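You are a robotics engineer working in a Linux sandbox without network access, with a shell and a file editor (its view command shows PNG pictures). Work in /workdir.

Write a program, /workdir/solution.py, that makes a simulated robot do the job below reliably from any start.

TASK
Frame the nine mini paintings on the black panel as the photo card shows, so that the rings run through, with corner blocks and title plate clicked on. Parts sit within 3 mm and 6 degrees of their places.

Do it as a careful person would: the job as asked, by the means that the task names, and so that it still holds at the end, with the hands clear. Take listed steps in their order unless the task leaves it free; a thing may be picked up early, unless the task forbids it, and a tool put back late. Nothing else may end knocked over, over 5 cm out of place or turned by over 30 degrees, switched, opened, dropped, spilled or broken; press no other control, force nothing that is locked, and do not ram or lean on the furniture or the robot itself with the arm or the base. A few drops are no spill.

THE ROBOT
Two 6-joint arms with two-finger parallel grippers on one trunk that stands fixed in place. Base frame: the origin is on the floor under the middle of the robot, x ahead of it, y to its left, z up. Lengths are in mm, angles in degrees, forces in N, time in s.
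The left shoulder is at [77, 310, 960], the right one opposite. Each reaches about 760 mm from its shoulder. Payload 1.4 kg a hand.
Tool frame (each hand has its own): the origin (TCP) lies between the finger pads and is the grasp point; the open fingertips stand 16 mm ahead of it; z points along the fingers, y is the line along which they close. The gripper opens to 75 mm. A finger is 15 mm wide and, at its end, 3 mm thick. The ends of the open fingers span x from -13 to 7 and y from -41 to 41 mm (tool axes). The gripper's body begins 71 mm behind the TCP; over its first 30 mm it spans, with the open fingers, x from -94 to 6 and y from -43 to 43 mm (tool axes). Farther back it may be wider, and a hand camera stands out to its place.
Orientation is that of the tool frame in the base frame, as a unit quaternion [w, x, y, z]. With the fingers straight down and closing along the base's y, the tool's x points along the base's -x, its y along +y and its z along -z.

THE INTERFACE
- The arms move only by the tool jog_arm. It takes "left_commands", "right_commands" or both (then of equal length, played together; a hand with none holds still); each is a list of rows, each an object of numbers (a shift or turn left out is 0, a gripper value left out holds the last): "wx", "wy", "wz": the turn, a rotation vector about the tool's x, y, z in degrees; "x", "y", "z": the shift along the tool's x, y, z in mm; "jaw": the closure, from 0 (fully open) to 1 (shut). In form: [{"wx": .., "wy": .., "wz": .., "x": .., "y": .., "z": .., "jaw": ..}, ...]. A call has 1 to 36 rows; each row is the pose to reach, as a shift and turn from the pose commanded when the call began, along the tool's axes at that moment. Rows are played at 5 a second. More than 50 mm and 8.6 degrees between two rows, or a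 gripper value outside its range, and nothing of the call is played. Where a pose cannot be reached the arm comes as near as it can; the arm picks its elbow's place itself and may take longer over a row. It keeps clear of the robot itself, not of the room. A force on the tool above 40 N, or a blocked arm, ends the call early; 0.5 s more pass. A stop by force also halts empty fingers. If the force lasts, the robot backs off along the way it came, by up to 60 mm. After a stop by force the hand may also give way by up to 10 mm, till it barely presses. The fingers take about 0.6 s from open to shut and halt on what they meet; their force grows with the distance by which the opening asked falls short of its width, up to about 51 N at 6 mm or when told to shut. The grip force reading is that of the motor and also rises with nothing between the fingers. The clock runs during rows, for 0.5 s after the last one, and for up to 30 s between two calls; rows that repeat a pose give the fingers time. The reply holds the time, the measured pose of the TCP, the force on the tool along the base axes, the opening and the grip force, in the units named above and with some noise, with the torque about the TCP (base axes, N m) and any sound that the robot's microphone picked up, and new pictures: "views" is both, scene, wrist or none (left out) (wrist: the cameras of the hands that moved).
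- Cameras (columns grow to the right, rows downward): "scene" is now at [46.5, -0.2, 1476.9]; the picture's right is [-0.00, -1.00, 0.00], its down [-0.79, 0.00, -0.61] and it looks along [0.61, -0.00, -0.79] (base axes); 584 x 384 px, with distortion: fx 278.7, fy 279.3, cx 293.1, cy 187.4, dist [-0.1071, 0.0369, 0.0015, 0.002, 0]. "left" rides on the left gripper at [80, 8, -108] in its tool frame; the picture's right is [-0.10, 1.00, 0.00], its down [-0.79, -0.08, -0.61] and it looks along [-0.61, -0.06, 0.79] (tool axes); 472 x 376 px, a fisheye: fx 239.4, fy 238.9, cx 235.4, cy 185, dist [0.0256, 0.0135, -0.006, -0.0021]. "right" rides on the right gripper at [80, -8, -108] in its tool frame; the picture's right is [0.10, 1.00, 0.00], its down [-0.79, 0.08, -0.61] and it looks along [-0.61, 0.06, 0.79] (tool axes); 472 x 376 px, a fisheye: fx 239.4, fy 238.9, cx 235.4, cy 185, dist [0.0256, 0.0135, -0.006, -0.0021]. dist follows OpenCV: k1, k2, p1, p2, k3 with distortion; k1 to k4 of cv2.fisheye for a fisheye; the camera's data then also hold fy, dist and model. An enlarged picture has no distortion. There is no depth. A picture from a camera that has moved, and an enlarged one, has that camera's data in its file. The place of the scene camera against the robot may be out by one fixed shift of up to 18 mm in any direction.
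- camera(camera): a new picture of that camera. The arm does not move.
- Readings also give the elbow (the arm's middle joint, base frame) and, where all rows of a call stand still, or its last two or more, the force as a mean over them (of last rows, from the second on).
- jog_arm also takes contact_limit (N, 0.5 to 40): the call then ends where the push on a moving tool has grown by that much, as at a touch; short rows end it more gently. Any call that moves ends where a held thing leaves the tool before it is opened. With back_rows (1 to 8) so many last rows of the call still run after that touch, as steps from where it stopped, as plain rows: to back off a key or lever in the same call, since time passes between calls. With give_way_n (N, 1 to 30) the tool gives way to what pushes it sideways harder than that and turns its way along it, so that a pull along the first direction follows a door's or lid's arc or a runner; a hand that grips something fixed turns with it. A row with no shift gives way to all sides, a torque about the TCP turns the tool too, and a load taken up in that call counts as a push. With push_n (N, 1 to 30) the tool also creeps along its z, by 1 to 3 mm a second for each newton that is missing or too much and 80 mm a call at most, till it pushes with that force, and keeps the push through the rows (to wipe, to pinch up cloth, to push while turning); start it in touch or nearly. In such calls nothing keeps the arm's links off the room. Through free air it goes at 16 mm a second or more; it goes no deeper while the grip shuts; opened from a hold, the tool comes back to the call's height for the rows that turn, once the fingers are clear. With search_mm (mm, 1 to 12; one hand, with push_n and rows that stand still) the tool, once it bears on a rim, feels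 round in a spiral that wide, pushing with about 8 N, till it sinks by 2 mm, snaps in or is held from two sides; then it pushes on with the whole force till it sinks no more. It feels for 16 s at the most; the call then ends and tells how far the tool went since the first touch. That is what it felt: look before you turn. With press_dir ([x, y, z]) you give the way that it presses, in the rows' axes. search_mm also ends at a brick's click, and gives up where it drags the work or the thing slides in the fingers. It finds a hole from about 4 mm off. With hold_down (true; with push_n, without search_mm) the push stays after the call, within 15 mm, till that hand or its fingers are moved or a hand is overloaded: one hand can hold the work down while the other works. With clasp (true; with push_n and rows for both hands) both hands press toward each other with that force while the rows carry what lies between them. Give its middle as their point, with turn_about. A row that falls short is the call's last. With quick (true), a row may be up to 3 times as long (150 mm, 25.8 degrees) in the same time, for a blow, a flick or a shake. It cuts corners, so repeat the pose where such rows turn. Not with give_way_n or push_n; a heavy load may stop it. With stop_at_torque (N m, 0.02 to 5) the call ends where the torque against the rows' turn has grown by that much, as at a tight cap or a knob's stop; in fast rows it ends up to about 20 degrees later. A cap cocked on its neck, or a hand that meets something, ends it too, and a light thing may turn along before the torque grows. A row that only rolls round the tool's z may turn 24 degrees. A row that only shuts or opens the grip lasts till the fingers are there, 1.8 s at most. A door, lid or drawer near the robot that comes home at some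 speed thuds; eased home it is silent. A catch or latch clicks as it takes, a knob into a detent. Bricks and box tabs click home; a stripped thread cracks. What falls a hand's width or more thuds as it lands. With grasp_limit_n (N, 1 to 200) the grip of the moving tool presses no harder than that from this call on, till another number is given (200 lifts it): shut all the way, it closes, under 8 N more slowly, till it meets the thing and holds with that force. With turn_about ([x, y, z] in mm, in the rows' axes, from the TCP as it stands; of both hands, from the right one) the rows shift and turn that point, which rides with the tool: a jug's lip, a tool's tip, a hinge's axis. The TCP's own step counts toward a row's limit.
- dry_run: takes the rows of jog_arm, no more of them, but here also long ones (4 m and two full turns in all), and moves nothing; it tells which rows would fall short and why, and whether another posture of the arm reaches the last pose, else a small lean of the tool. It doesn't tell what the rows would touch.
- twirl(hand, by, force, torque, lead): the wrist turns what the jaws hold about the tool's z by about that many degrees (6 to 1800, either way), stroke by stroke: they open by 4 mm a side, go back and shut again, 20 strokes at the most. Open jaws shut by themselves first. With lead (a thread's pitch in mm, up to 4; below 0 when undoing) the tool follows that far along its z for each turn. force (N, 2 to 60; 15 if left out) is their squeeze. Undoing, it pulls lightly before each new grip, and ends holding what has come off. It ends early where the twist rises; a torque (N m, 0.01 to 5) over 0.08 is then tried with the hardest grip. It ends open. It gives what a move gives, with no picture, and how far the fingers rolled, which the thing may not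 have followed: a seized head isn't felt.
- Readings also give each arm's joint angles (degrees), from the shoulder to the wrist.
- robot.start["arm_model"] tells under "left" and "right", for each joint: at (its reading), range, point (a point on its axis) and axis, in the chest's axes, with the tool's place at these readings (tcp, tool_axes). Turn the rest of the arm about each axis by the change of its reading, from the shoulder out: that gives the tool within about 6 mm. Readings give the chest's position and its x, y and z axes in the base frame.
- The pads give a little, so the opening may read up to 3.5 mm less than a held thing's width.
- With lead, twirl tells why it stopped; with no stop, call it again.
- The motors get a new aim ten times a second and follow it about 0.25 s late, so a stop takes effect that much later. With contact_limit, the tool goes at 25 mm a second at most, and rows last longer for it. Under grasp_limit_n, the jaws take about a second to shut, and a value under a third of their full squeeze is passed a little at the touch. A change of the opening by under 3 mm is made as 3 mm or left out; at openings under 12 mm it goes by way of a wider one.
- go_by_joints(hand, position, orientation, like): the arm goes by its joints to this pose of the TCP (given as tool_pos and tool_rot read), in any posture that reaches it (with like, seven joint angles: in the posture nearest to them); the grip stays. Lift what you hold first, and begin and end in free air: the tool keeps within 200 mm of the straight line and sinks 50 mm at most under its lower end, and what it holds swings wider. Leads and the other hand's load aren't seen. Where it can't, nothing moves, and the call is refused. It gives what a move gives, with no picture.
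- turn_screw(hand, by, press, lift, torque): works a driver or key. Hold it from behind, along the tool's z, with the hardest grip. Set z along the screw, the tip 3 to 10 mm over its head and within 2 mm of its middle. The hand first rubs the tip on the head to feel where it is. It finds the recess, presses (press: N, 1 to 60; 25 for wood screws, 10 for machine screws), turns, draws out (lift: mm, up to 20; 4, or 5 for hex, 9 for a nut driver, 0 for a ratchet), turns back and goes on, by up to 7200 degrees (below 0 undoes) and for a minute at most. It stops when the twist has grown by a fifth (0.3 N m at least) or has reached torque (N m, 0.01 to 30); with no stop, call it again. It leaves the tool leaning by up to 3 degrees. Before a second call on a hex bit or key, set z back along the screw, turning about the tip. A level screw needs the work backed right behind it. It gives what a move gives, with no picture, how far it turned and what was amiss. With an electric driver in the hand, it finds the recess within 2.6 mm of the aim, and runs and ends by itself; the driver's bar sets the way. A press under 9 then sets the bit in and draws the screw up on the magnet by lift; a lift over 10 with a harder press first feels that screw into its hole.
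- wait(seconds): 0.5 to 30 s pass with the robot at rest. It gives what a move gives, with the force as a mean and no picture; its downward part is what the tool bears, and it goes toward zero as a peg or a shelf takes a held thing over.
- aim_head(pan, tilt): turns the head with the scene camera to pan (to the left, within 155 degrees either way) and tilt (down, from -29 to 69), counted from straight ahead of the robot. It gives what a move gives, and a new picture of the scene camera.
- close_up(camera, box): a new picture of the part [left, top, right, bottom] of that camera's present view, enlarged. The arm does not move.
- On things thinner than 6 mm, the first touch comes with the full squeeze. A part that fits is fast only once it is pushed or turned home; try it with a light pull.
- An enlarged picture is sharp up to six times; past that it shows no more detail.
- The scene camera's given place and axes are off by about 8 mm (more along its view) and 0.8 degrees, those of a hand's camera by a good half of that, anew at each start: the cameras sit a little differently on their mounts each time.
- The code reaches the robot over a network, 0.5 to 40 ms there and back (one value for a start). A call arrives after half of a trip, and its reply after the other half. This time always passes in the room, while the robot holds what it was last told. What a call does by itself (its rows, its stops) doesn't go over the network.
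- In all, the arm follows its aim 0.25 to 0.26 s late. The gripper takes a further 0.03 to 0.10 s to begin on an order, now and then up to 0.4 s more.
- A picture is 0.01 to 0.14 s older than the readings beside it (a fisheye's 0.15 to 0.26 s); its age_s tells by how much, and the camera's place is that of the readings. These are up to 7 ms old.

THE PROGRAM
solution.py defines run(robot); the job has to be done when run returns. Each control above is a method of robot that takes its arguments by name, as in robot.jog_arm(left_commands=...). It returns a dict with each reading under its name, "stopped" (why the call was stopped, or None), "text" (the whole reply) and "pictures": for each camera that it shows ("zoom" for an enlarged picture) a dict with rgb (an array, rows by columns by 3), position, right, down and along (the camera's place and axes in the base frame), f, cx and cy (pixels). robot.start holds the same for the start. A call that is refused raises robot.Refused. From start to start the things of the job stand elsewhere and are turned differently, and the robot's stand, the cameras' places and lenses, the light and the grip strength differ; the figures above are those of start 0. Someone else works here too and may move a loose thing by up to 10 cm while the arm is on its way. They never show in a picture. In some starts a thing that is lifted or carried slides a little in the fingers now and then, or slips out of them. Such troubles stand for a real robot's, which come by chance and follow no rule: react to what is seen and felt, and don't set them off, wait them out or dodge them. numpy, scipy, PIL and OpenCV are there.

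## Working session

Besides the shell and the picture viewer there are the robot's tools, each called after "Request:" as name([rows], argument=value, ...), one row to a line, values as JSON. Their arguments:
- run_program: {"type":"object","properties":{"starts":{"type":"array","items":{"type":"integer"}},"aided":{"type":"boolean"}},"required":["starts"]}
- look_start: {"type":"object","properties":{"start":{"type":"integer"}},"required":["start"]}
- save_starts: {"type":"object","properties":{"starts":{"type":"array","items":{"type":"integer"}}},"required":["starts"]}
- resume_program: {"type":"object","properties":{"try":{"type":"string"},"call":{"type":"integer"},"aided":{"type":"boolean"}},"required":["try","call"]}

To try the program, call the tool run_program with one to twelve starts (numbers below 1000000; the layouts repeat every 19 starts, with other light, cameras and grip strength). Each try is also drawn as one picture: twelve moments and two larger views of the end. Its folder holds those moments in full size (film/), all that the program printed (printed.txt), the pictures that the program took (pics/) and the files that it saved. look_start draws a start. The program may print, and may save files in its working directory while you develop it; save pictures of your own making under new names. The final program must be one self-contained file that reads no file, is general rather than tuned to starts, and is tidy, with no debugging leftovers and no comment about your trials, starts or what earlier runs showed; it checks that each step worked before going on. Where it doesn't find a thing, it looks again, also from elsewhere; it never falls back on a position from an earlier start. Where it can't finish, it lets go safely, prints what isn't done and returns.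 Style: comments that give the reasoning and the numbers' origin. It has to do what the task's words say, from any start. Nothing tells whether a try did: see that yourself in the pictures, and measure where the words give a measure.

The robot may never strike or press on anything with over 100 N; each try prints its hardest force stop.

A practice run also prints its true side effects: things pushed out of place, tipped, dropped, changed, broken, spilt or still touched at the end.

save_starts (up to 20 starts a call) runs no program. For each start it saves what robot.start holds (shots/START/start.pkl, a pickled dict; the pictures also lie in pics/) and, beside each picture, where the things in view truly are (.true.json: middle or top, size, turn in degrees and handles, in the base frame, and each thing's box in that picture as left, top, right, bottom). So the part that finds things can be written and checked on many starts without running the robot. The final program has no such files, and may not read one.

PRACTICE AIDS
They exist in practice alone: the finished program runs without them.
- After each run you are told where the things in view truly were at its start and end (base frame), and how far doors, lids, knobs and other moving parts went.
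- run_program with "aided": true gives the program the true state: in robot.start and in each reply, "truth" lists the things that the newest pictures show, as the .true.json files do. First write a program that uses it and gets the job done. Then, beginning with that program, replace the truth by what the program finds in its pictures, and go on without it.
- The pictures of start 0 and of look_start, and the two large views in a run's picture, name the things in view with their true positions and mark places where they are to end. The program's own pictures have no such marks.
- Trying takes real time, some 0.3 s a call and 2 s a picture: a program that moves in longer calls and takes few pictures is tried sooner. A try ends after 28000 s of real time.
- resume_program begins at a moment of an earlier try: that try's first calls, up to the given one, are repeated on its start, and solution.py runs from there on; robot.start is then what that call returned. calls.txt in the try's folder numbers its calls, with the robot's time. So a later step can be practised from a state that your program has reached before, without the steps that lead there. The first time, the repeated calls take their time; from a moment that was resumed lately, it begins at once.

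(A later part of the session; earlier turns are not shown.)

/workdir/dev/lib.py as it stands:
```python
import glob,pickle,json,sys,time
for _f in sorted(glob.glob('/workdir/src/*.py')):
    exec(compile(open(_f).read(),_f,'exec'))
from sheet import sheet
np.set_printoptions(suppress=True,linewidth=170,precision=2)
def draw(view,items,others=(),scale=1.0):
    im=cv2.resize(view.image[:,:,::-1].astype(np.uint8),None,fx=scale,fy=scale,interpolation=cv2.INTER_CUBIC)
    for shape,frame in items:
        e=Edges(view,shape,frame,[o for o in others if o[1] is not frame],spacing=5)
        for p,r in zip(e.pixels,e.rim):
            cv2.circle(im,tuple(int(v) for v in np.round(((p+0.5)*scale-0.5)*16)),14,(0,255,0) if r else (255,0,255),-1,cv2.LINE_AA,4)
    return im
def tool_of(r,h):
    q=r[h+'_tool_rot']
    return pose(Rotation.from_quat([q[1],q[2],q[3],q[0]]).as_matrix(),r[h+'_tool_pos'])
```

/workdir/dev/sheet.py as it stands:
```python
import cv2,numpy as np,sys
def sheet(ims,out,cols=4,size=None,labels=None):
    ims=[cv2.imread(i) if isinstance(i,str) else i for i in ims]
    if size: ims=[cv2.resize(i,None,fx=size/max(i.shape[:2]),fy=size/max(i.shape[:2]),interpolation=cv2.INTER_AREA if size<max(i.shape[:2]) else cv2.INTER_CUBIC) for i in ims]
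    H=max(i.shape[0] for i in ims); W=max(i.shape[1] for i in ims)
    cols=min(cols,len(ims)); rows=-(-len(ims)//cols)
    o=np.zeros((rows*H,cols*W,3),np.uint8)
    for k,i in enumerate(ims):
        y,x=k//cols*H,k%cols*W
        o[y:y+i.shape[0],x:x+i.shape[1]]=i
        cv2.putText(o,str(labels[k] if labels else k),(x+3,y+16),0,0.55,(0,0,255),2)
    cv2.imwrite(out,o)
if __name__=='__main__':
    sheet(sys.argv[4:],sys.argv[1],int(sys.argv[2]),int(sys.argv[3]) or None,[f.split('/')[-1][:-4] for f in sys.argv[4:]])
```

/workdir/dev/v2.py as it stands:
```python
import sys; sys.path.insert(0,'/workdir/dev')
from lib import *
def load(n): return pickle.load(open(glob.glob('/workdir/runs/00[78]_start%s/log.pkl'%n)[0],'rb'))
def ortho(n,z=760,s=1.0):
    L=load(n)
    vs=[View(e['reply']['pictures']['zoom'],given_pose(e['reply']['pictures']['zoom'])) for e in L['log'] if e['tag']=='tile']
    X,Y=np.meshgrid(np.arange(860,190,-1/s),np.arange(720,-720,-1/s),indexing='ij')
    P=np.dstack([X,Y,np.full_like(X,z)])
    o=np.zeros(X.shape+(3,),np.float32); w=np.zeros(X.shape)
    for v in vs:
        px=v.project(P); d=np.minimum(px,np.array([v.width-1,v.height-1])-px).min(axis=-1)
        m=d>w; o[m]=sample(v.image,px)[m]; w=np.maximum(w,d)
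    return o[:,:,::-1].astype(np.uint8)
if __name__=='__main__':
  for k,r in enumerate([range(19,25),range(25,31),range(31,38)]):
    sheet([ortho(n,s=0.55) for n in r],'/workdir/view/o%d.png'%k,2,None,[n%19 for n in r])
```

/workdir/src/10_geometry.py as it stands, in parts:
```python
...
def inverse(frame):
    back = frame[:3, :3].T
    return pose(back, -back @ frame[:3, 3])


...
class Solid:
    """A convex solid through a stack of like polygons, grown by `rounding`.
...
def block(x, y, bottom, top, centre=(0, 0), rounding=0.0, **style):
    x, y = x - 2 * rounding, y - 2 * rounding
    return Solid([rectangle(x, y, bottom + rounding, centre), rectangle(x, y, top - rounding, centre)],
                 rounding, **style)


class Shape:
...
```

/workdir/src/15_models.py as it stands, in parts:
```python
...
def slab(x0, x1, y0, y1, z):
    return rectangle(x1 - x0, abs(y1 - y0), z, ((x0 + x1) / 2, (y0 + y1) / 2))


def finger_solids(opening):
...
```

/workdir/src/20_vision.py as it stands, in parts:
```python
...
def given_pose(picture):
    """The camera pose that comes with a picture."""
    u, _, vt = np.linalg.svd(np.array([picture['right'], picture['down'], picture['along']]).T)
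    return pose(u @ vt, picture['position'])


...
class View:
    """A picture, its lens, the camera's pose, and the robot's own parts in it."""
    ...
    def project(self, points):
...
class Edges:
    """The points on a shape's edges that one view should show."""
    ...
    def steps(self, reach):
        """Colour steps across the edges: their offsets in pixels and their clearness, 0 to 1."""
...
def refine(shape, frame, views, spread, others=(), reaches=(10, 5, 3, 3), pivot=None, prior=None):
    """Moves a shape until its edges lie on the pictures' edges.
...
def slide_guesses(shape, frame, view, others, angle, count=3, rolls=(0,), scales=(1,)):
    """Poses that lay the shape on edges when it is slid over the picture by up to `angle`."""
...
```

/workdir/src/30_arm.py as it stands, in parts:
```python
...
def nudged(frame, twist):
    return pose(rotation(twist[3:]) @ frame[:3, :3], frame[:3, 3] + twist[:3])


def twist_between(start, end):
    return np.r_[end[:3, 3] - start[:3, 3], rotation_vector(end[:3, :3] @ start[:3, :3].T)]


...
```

View /workdir/view/o0.png

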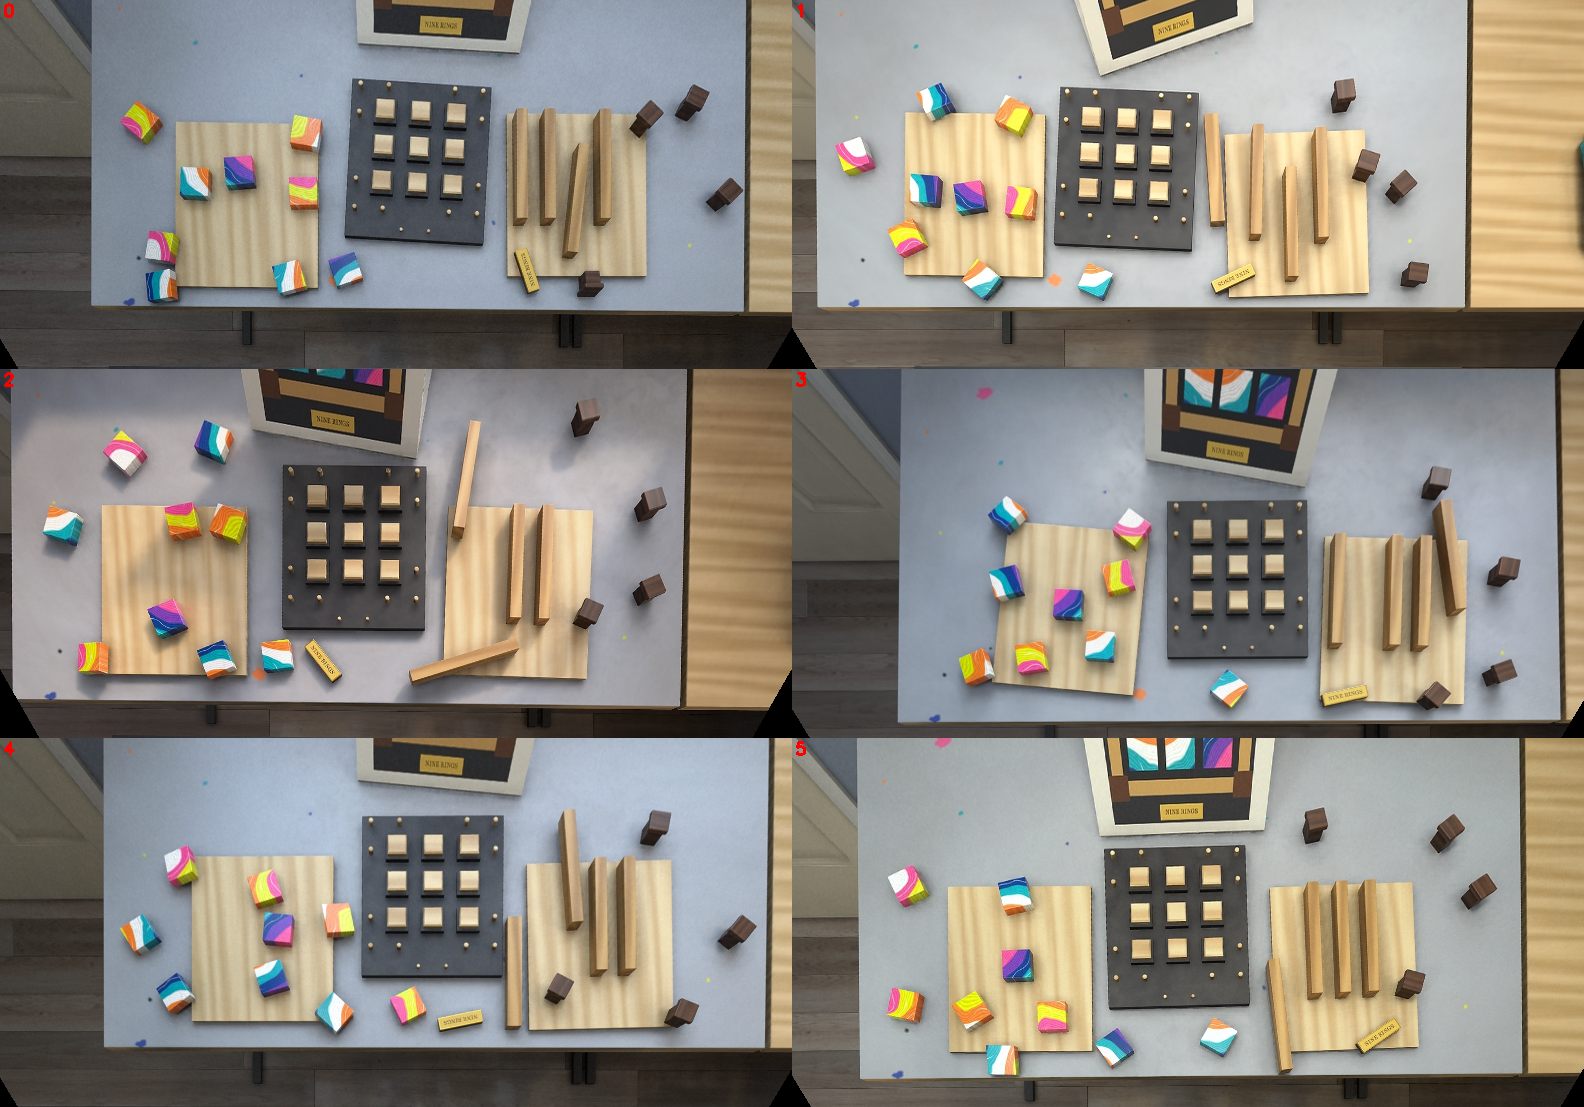

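View /workdir/view/o1.png

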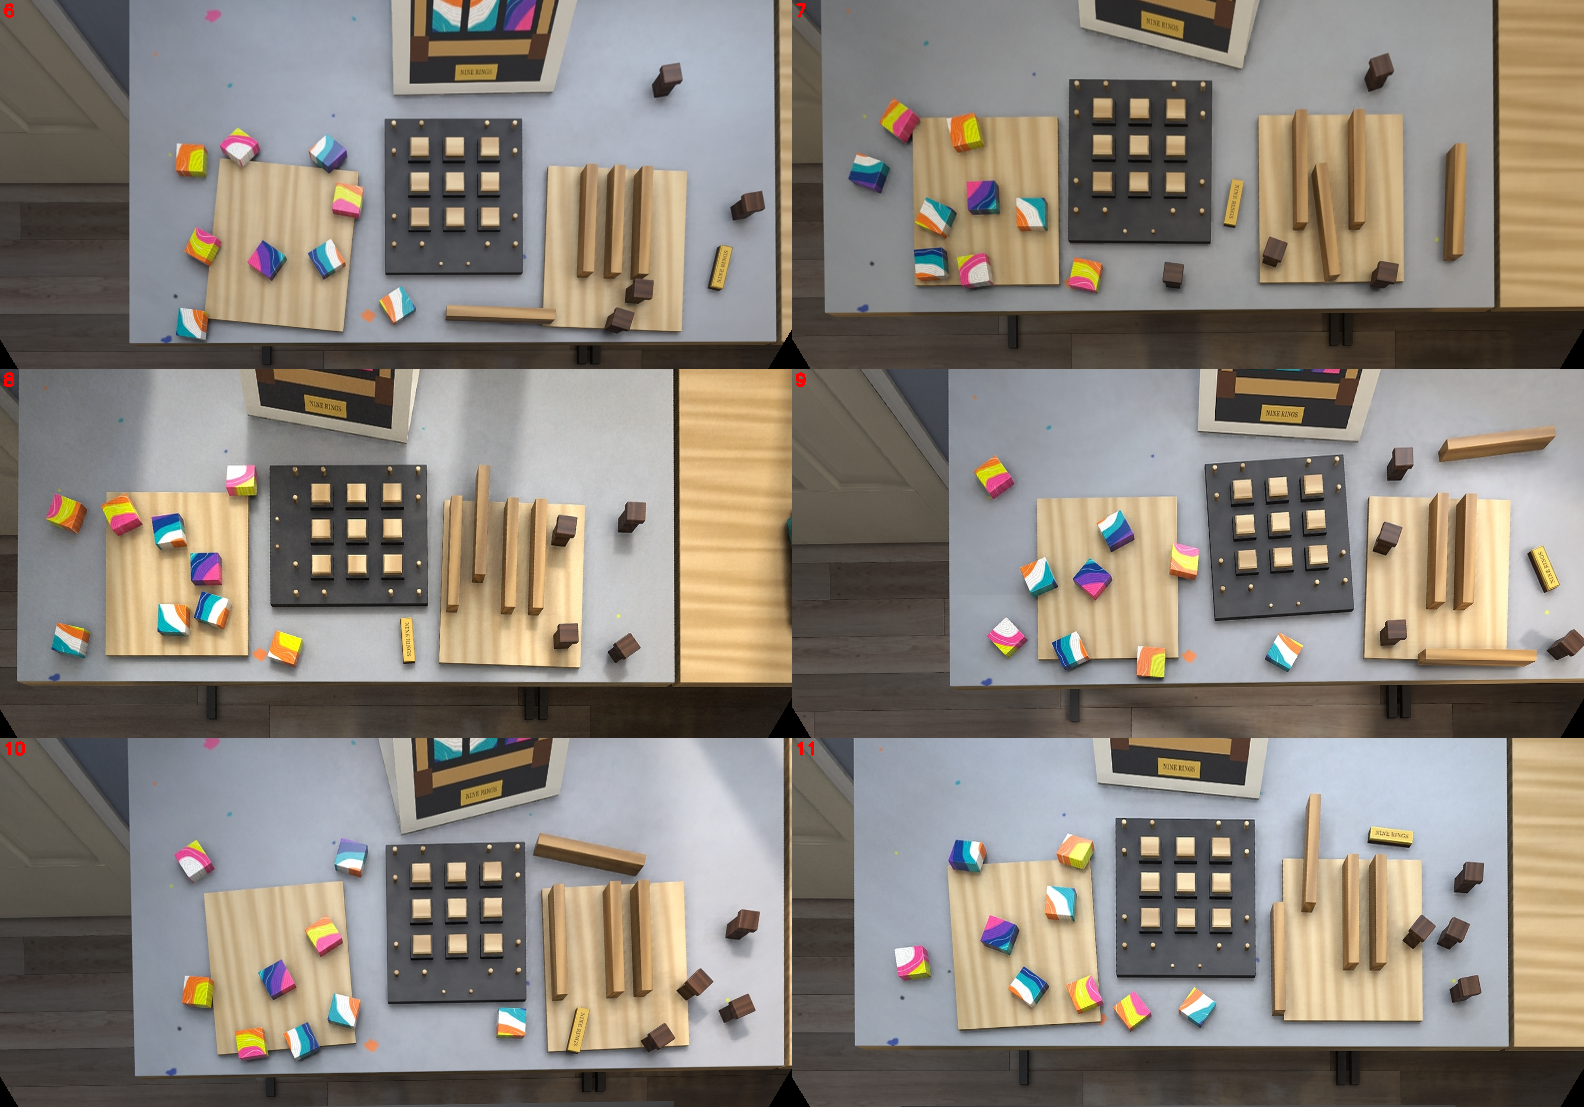

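View /workdir/view/o2.png

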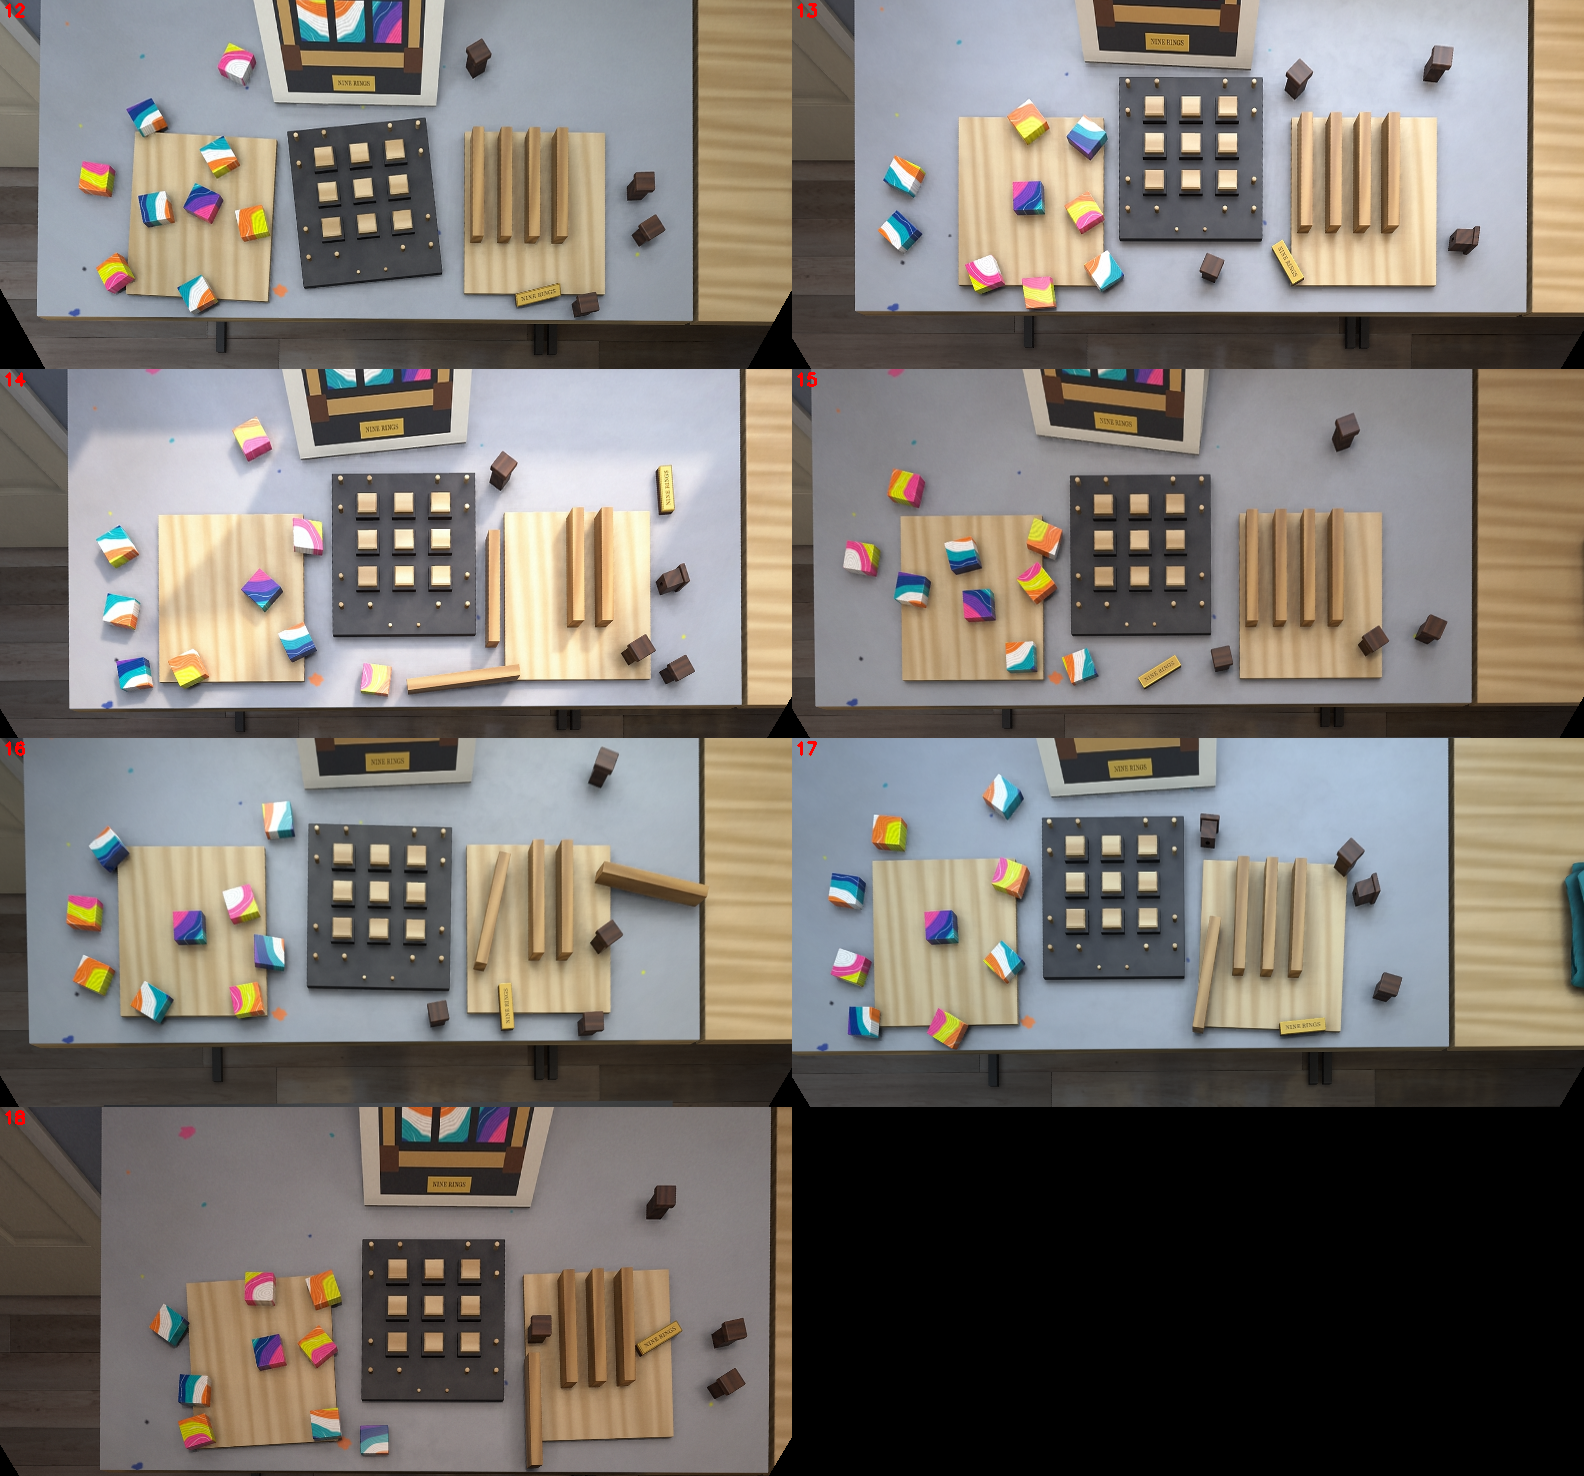

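```bash
cd /workdir && cat dev/m4.py dev/m5.py; python - <<'E'
import sys; sys.path.insert(0,'/workdir/dev')
from lib import *
print(cv2.__version__)
for r in ('004','005','006'):
    L=pickle.load(open('/workdir/runs/%s_start0/log.pkl'%r,'rb'))
    L=L['log'] if isinstance(L,dict) else L
    ims=[];lab=[]
    for i,e in enumerate(L):
        for k,p in e['reply'].get('pictures',{}).items():
            ims.append(p['rgb'][:,:,::-1]); lab.append('%d %s'%(i,k[0]))
    print(r,len(ims))
    sheet(ims,'view/s%s.png'%r,9,165,lab)
E
```

```text
from lib import *
L=pickle.load(open('/workdir/runs/005_start0/log.pkl','rb'))['log']
Z=[e for e in L if e['name']=='close_up']
print([e['tag'] for e in Z])
bgr=lambda e:e['reply']['pictures']['zoom']['rgb'][:,:,::-1].copy()
sheet([bgr(e) for e in Z if e['tag'] in('part','p')][1:],'/workdir/view/a.png',3,480)
ims=[]
for e in Z:
    if e['tag'] in('front','side','fronttip','sidetip') and e['read']['right_grip_width']>70:
        p=e['reply']['pictures']['zoom']; v=View(p,given_pose(p)); T=tool_of(e['read'],'right')
        tip='tip' in e['tag']; s=6 if tip else 2.2
        zz=np.arange(-90,35,1/s) if tip else np.arange(-280,60,1/s); aa=np.arange(-50,50,1/s) if tip else np.arange(-125,125,1/s)
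        A,B=np.meshgrid(zz,aa)
        X=np.stack([B,0*B,A],-1) if 'side' in e['tag'] else np.stack([0*B,B,A],-1)
        im=sample(v.image,v.project(transform(T,X)))[:,:,::-1]
        im=(255*(im/255)**0.6).astype(np.uint8).copy()
        st=10 if tip else 50
        for k in range(-300,300,st):
            x=int((k-zz[0])*s); y=int((k-aa[0])*s)
            cv2.line(im,(x,0),(x,8),(0,0,255)); cv2.putText(im,str(k),(x-8,20),0,0.4,(0,0,255))
            cv2.line(im,(0,y),(8,y),(0,0,255)); cv2.putText(im,str(k),(10,y+4),0,0.4,(0,0,255))
            for j in range(-300,300,st): cv2.circle(im,(x,int((j-aa[0])*s)),1,(0,0,255),-1)
        ims.append(im)
sheet(ims,'/workdir/view/b.png',2)
from lib import *
def span(x0,x1,y0,y1,z): return rectangle(x1-x0,abs(y1-y0),z,((x0+x1)/2,(y0+y1)/2))
def tips(P,w):
    S=[]
    for s in(-1,1):
        r=[span(P['x%d'%k],P['xa'],s*w/2,s*(w/2+P['t%d'%k]),P['z%d'%k]) for k in range(4)]
        S+=[Solid([r[1],r[0]],creases=0),Solid([r[2],r[1]],creases=0),Solid([r[3],r[2]],creases=0,weight=1e-6)]
    return Shape(*S)
P=dict(x0=-5,x1=-32,x2=-58,x3=-100,xa=7,t0=3,t1=6.5,t2=20,t3=34,z0=16,z1=-14,z2=-44,z3=-66)
V=[]
for i in range(19):
    s=pickle.load(open(f'/workdir/shots/{i}/start.pkl','rb'))
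    for h in('left','right'):
        p=s['pictures'][h]; M=inverse(tool_of(s,h))@given_pose(p)
        V.append(View(p,M))
F=[np.eye(4)]*len(V)
sp=[4,4,4,.4,.4,.4]
def sc(P,reaches=(3,3),commit=False):
    s=tips(P,75);tot=0
    for i,v in enumerate(V):
        f=refine(s,F[i],[v],sp,reaches=reaches,pivot=v.camera[:3,3],prior=np.eye(4)); tot+=f.support
        if commit: F[i]=f.pose
    return tot/len(V)
for i,v in enumerate(V): F[i]=slide_guesses(tips(P,75),np.eye(4),v,[],3.5,scales=(.96,1,1.04))[0]
for step in (2,1,0.5):
    sc(P,(6,4,3),True); best=sc(P,commit=True)
    for k in ('x0','x1','x2','xa','t0','t1','t2','z1'):
        for d in (step,-step):
            moved=False
            while True:
                Q=dict(P);Q[k]+=d*(.4 if k in('t0','t1') else 1);s=sc(Q)
                if s>best+1e-3: P=Q;best=sc(P,commit=True);moved=True
                else: break
            if moved: break
    print(round(best,3),P)
E=np.array([np.r_[transform(inverse(f),v.camera[:3,3])-v.camera[:3,3],rotation_vector(f)] for f,v in zip(F,V)]); print(E.mean(0),E.std(0)); print(E[::2].mean(0),E[1::2].mean(0))
sheet([draw(V[i],[(tips(P,75),F[i])],scale=2.5)[340:680,300:930] for i in (0,1,3,4)],'/workdir/view/a.png',2)
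4.12.0
004 66
005 20
006 19
```

View /workdir/view/s004.png

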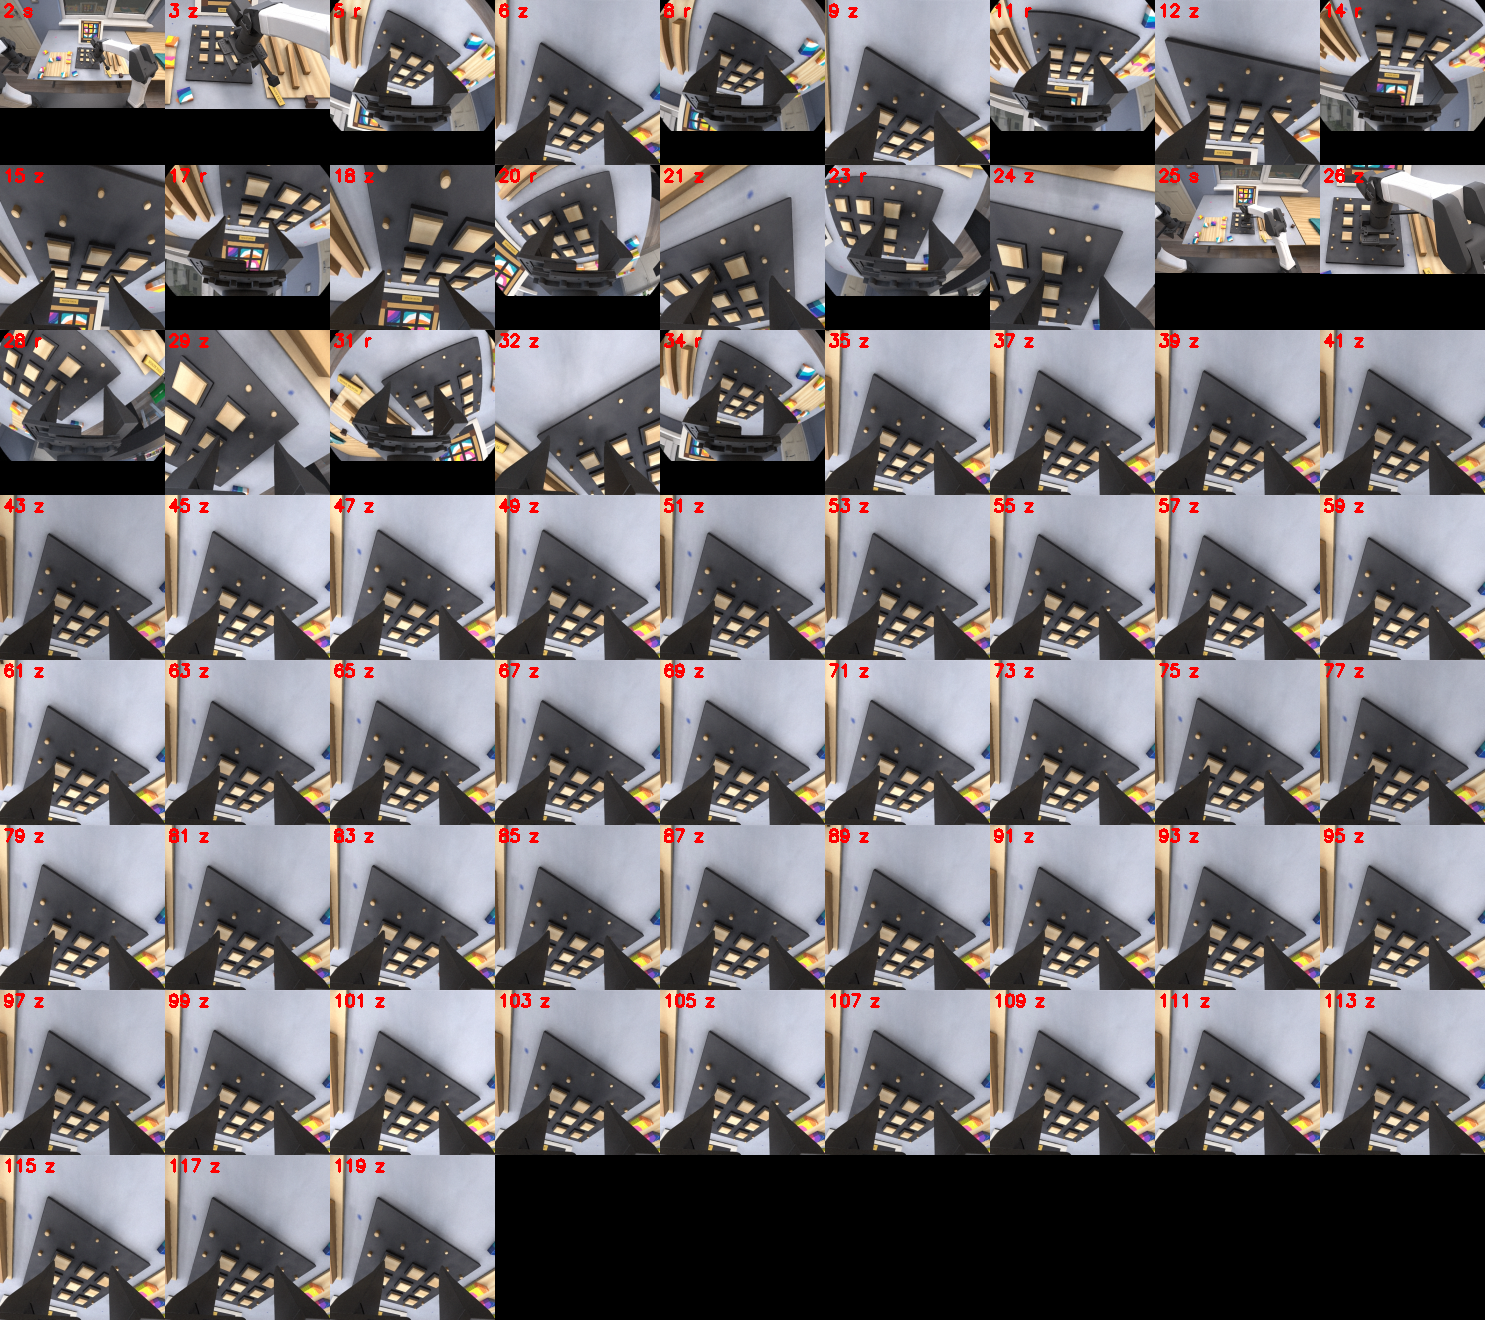

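```bash
cd /workdir && python - <<'E'
import sys; sys.path.insert(0,'/workdir/dev')
from lib import *
L=pickle.load(open('/workdir/runs/005_start0/log.pkl','rb'))['log']
Z=[(i,e) for i,e in enumerate(L) if e['name']=='close_up' and e['tag'] in('part','p')]
sheet([e['reply']['pictures']['zoom']['rgb'][:,:,::-1] for i,e in Z],'view/a.png',4,360,[i for i,e in Z])
from v2 import load
ims=[]
for n in (19,21,33):
    L=load(n)
    for e in L['log']:
        if e['tag']=='cal' and e['name']=='close_up':
            p=e['reply']['pictures']['zoom']; h=e['args']['camera']; M=inverse(tool_of(e['read'],h))@given_pose(p)
            v=View(p,M); sh=Shape(*finger_solids(e['read'][h+'_grip_width']))
            g=slide_guesses(sh,np.eye(4),v,[],4,scales=(.95,1,1.05))[0]
            f=refine(sh,g,[v],[4,4,4,.4,.4,.4],pivot=M[:3,3],prior=np.eye(4))
            ims.append(draw(v,[(sh,f.pose)])); print(n,h,p['f'],twist_between(M,inverse(f.pose)@M),f.support)
sheet(ims,'view/b.png',4,380)
E
```

```text
19 left 540.9 [-6.52  0.56 -5.97  0.1   0.46 -0.12] 0.6549634698574939
19 left 540.9 [-6.16  0.65 -4.05  0.15 -0.22 -0.19] 0.5930893688329162
19 right 532.3 [-1.29  1.71 -5.01 -0.11  0.34 -0.06] 0.6872695823724846
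19 right 532.3 [-0.95  1.76 -3.99 -0.2  -0.28  0.07] 0.618074333648757
21 left 539.3 [ 0.51 -0.99  4.01 -0.38  0.33  0.3 ] 0.7298799356844959
21 left 539.3 [ 0.98 -1.75  5.2  -0.32 -0.34 -0.21] 0.6910573877602599
21 right 535.2 [-10.14   2.03   4.83  -0.27   0.52   0.12] 0.675600317022796
21 right 535.2 [-9.19  1.55  5.36 -0.46 -0.25  0.11] 0.6373107865774666
33 left 539.7 [-6.12 -0.27  8.97  0.07  0.61  0.04] 0.7014617555459045
33 left 539.7 [-5.61  0.42  9.09  0.4  -0.03  0.  ] 0.6965733903522655
33 right 535.5 [ 1.05 -3.91 -1.29  0.21  0.64  0.09] 0.715990967563833
33 right 535.5 [ 1.26 -3.21  0.43  0.29 -0.03  0.28] 0.6504607238373463
```

View /workdir/view/a.png

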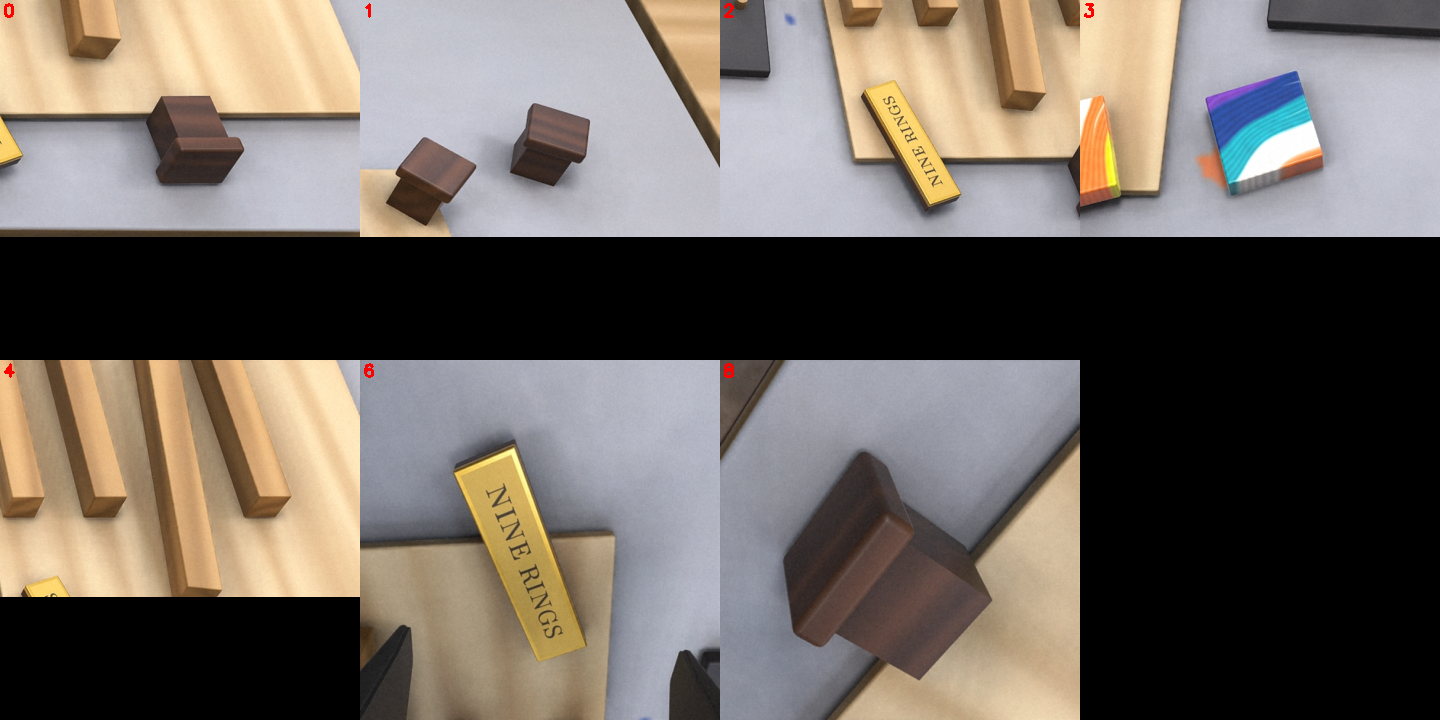

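View /workdir/view/b.png

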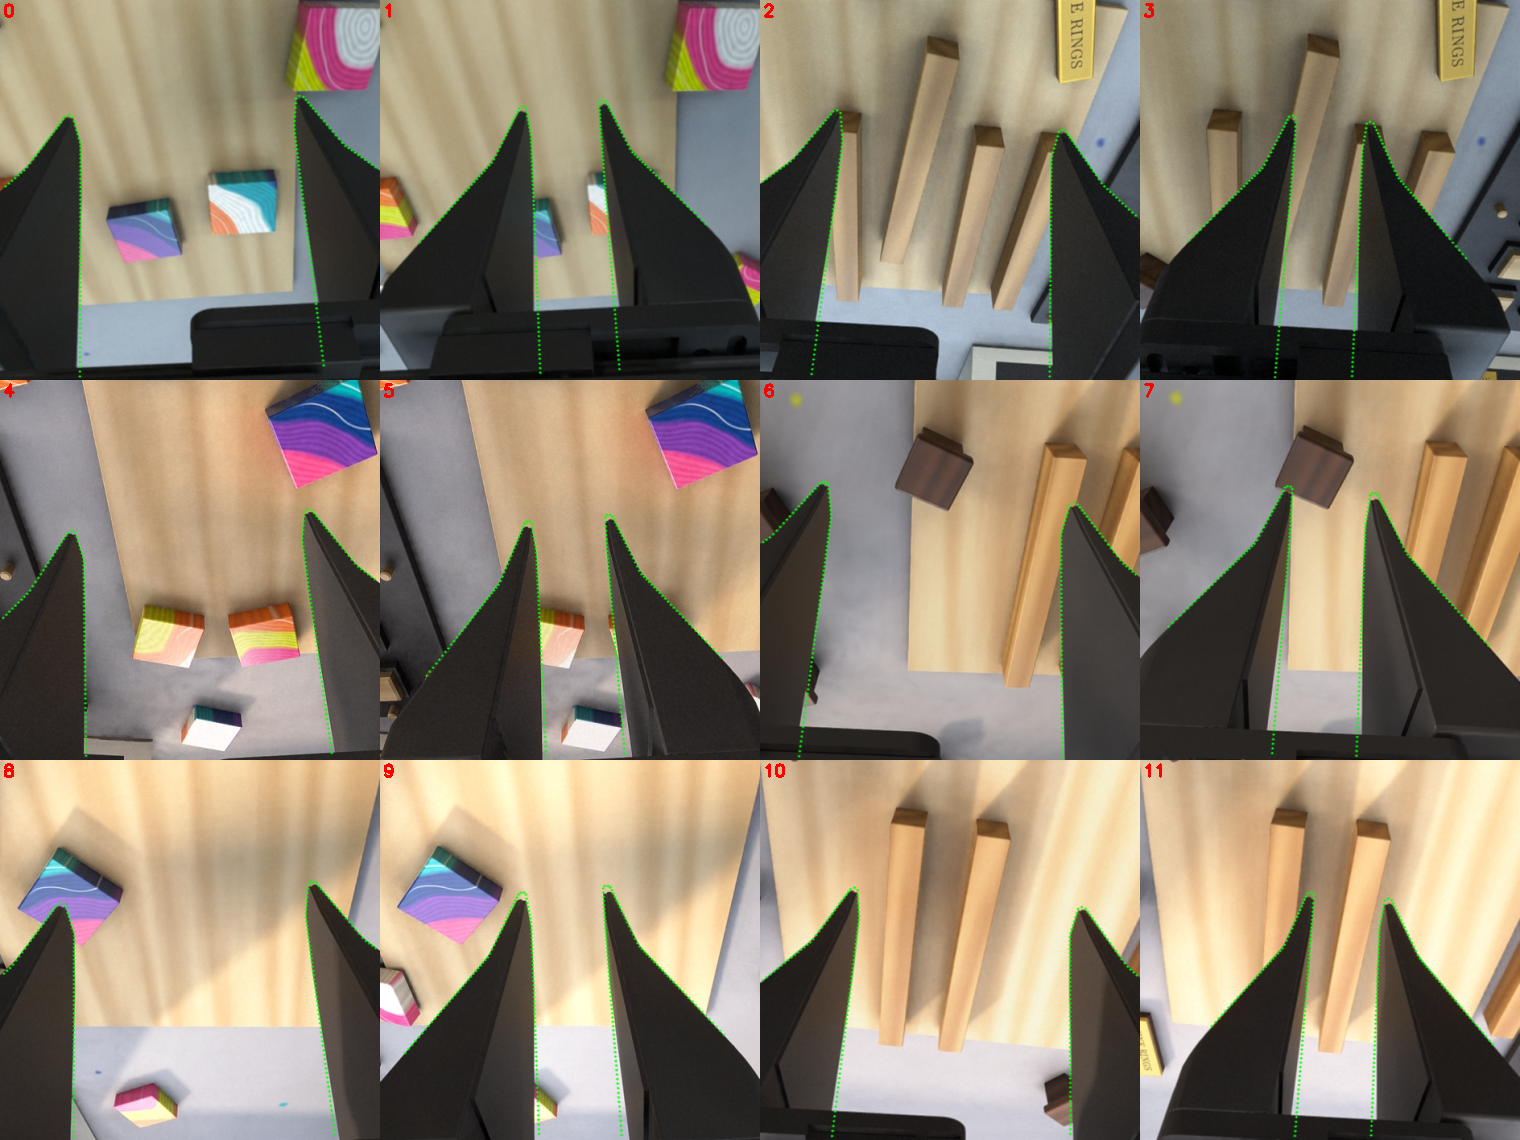

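```bash
cd /workdir && cat > dev/m6.py <<'E'
from lib import *
from v2 import load
from scipy.optimize import least_squares
def fingers(P,w):
    S=[]
    for s in(-1,1):
        r=[slab(P['x%d'%k],P['f%d'%k],s*(w/2+P['g']),s*(w/2+P['t%d'%k]),P['z%d'%k]) for k in range(4)]
        S+=[Solid([r[1],r[0]],creases=0,seams=(0,)),Solid([r[2],r[1]],creases=0,seams=(0,1)),Solid([r[3],r[2]],creases=0,weight=0)]
    return Shape(*S)
P=dict(x0=-6,x1=-30,x2=-54,x3=-100,f0=6,f1=6,f2=6,f3=6,t0=2,t1=7,t2=20,t3=34,z0=16,z1=-14,z2=-44,z3=-66,g=0)
C=[]
body=Shape(block(114,200,-104,-60,(-45,0),weight=0))
for n in range(19,38):
    L=load(n)
    for h in('left','right'):
        vs=[]
        for e in L['log']:
            if e['tag']=='cal' and e['name']=='close_up' and e['args']['camera']==h:
                p=e['reply']['pictures']['zoom']; M=inverse(tool_of(e['read'],h))@given_pose(p)
                vs.append((p,e['read'][h+'_grip_width']))
        v=View(vs[0][0],M); sh=fingers(P,vs[0][1])
        g=slide_guesses(sh,np.eye(4),v,[],4,scales=(.95,1,1.05))[0]
        f=refine(sh,g,[v],[4,4,4,.4,.4,.4],pivot=M[:3,3],prior=np.eye(4))
        C.append(dict(M0=M,M=inverse(f.pose)@M,vs=vs))
# gather measured edge pixels, then solve with point-to-segment distances
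def segs(P,w,eye):
    sh=fingers(P,w); return sh
keys=['x0','x1','x2','f0','f1','t0','t1','t2','z1','g']
def measure(c,P,reach):
    out=[]
    for p,w in c['vs']:
        v=View(p,c['M']); sh=fingers(P,w); e=Edges(v,sh,np.eye(4),[(body,np.eye(4))],spacing=3)
        off,cl=e.steps(reach); b=(cl*np.exp(-.5*(off/reach)**2)).argmax(1); r=np.arange(len(b)); ok=cl[r,b]>.6
        # which edge & share
        A,B=sh.ends[:,0],sh.ends[:,1]; d=B-A
        t=np.clip(((e.points[:,None]-A)*d).sum(-1)/(d*d).sum(-1),0,1); k=np.linalg.norm(A+t[...,None]*d-e.points[:,None],axis=-1).argmin(1)
        out.append((v,w,k[ok],t[r,k][ok],(e.pixels+off[r,b][:,None]*e.normals)[ok],e.normals[ok]))
    return out
def res(c,ms,P,tw,shapes):
    M=nudged(c['M0'],tw); o=[]
    for v,w,k,t,px,nm in ms:
        v.camera=M; E=shapes(w); X=E[k,0]+t[:,None]*(E[k,1]-E[k,0])
        o.append(((v.project(X)-px)*nm).sum(1))
    return np.concatenate(o)
for it in range(5):
    N=len(keys)+6*len(C); H=np.zeros((N,N)); g=np.zeros(N); rs=[]
    for i,c in enumerate(C):
        ms=measure(c,P,5 if it<2 else 3); tw=twist_between(c['M0'],c['M'])
        cache={}
        sh=lambda w:cache.setdefault(w,None) if cache.get(w) is not None else cache.__setitem__(w,fingers(P,w).ends) or cache[w]
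        r=res(c,ms,P,tw,sh); J=[]
        for k in keys:
            Q=dict(P);Q[k]+=.01; J.append((res(c,ms,Q,tw,lambda w:fingers(Q,w).ends)-r)/.01)
        for k in range(6): J.append((res(c,ms,P,tw+np.eye(6)[k]*.01,sh)-r)/.01)
        J=np.array(J).T; W=1/(1+(r/1.0)**2)/4; idx=np.r_[np.arange(len(keys)),len(keys)+6*i+np.arange(6)]
        H[np.ix_(idx,idx)]+=J.T@(J*W[:,None]); g[idx]+=J.T@(W*r); rs.append(r)
        pr=1/np.array([4,4,4,.3,.3,.3])**2; H[idx[-6:],idx[-6:]]+=pr; g[idx[-6:]]+=pr*tw
    d=-np.linalg.solve(H+1e-3*np.eye(N),g)
    for k,x in zip(keys,d): P[k]+=x
    for i,c in enumerate(C): c['M']=nudged(c['M0'],twist_between(c['M0'],c['M'])+d[len(keys)+6*i:][:6])
    r=np.concatenate(rs); T=np.array([twist_between(c['M0'],c['M']) for c in C])
    print(np.median(abs(r)),{k:round(float(P[k]),2) for k in keys},T.mean(0),T.std(0))
ims=[draw(View(p,c['M']),[(fingers(P,w),np.eye(4))],scale=3)[300:800,:] for c in (C[4],C[5]) for p,w in c['vs'][1:]]
sheet(ims,'/workdir/view/a.png',1)
E
cd dev && python m6.py
```

```text
0.7052890360355787 {'x0': -6.61, 'x1': -27.7, 'x2': -45.68, 'f0': 5.79, 'f1': 5.93, 't0': 2.49, 't1': 7.58, 't2': 20.87, 'z1': -12.31, 'g': 0.15} [ 0.12  0.22 -0.64 -0.04 -0.01  0.01] [4.2  3.15 4.02 0.25 0.17 0.21]
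0.248968362808227 {'x0': -7.16, 'x1': -27.92, 'x2': -45.77, 'f0': 5.26, 'f1': 5.78, 't0': 2.81, 't1': 7.58, 't2': 20.75, 'z1': -12.2, 'g': 0.21} [ 0.06  0.25 -0.78 -0.03 -0.01  0.01] [4.21 3.13 4.01 0.28 0.18 0.23]
0.21872009336950407 {'x0': -7.34, 'x1': -27.91, 'x2': -45.78, 'f0': 5.18, 'f1': 5.79, 't0': 2.89, 't1': 7.56, 't2': 20.75, 'z1': -12.15, 'g': 0.23} [ 0.08  0.26 -0.83 -0.02 -0.01  0.01] [4.21 3.13 4.   0.28 0.19 0.24]
0.21765850484369403 {'x0': -7.43, 'x1': -27.91, 'x2': -45.72, 'f0': 5.14, 'f1': 5.8, 't0': 2.92, 't1': 7.55, 't2': 20.75, 'z1': -12.15, 'g': 0.24} [ 0.08  0.26 -0.85 -0.02 -0.01  0.01] [4.22 3.13 3.99 0.28 0.19 0.24]
0.22097845375542438 {'x0': -7.47, 'x1': -27.91, 'x2': -45.67, 'f0': 5.14, 'f1': 5.8, 't0': 2.93, 't1': 7.55, 't2': 20.75, 'z1': -12.15, 'g': 0.25} [ 0.09  0.26 -0.86 -0.02 -0.01  0.01] [4.22 3.13 3.99 0.28 0.19 0.23]
```

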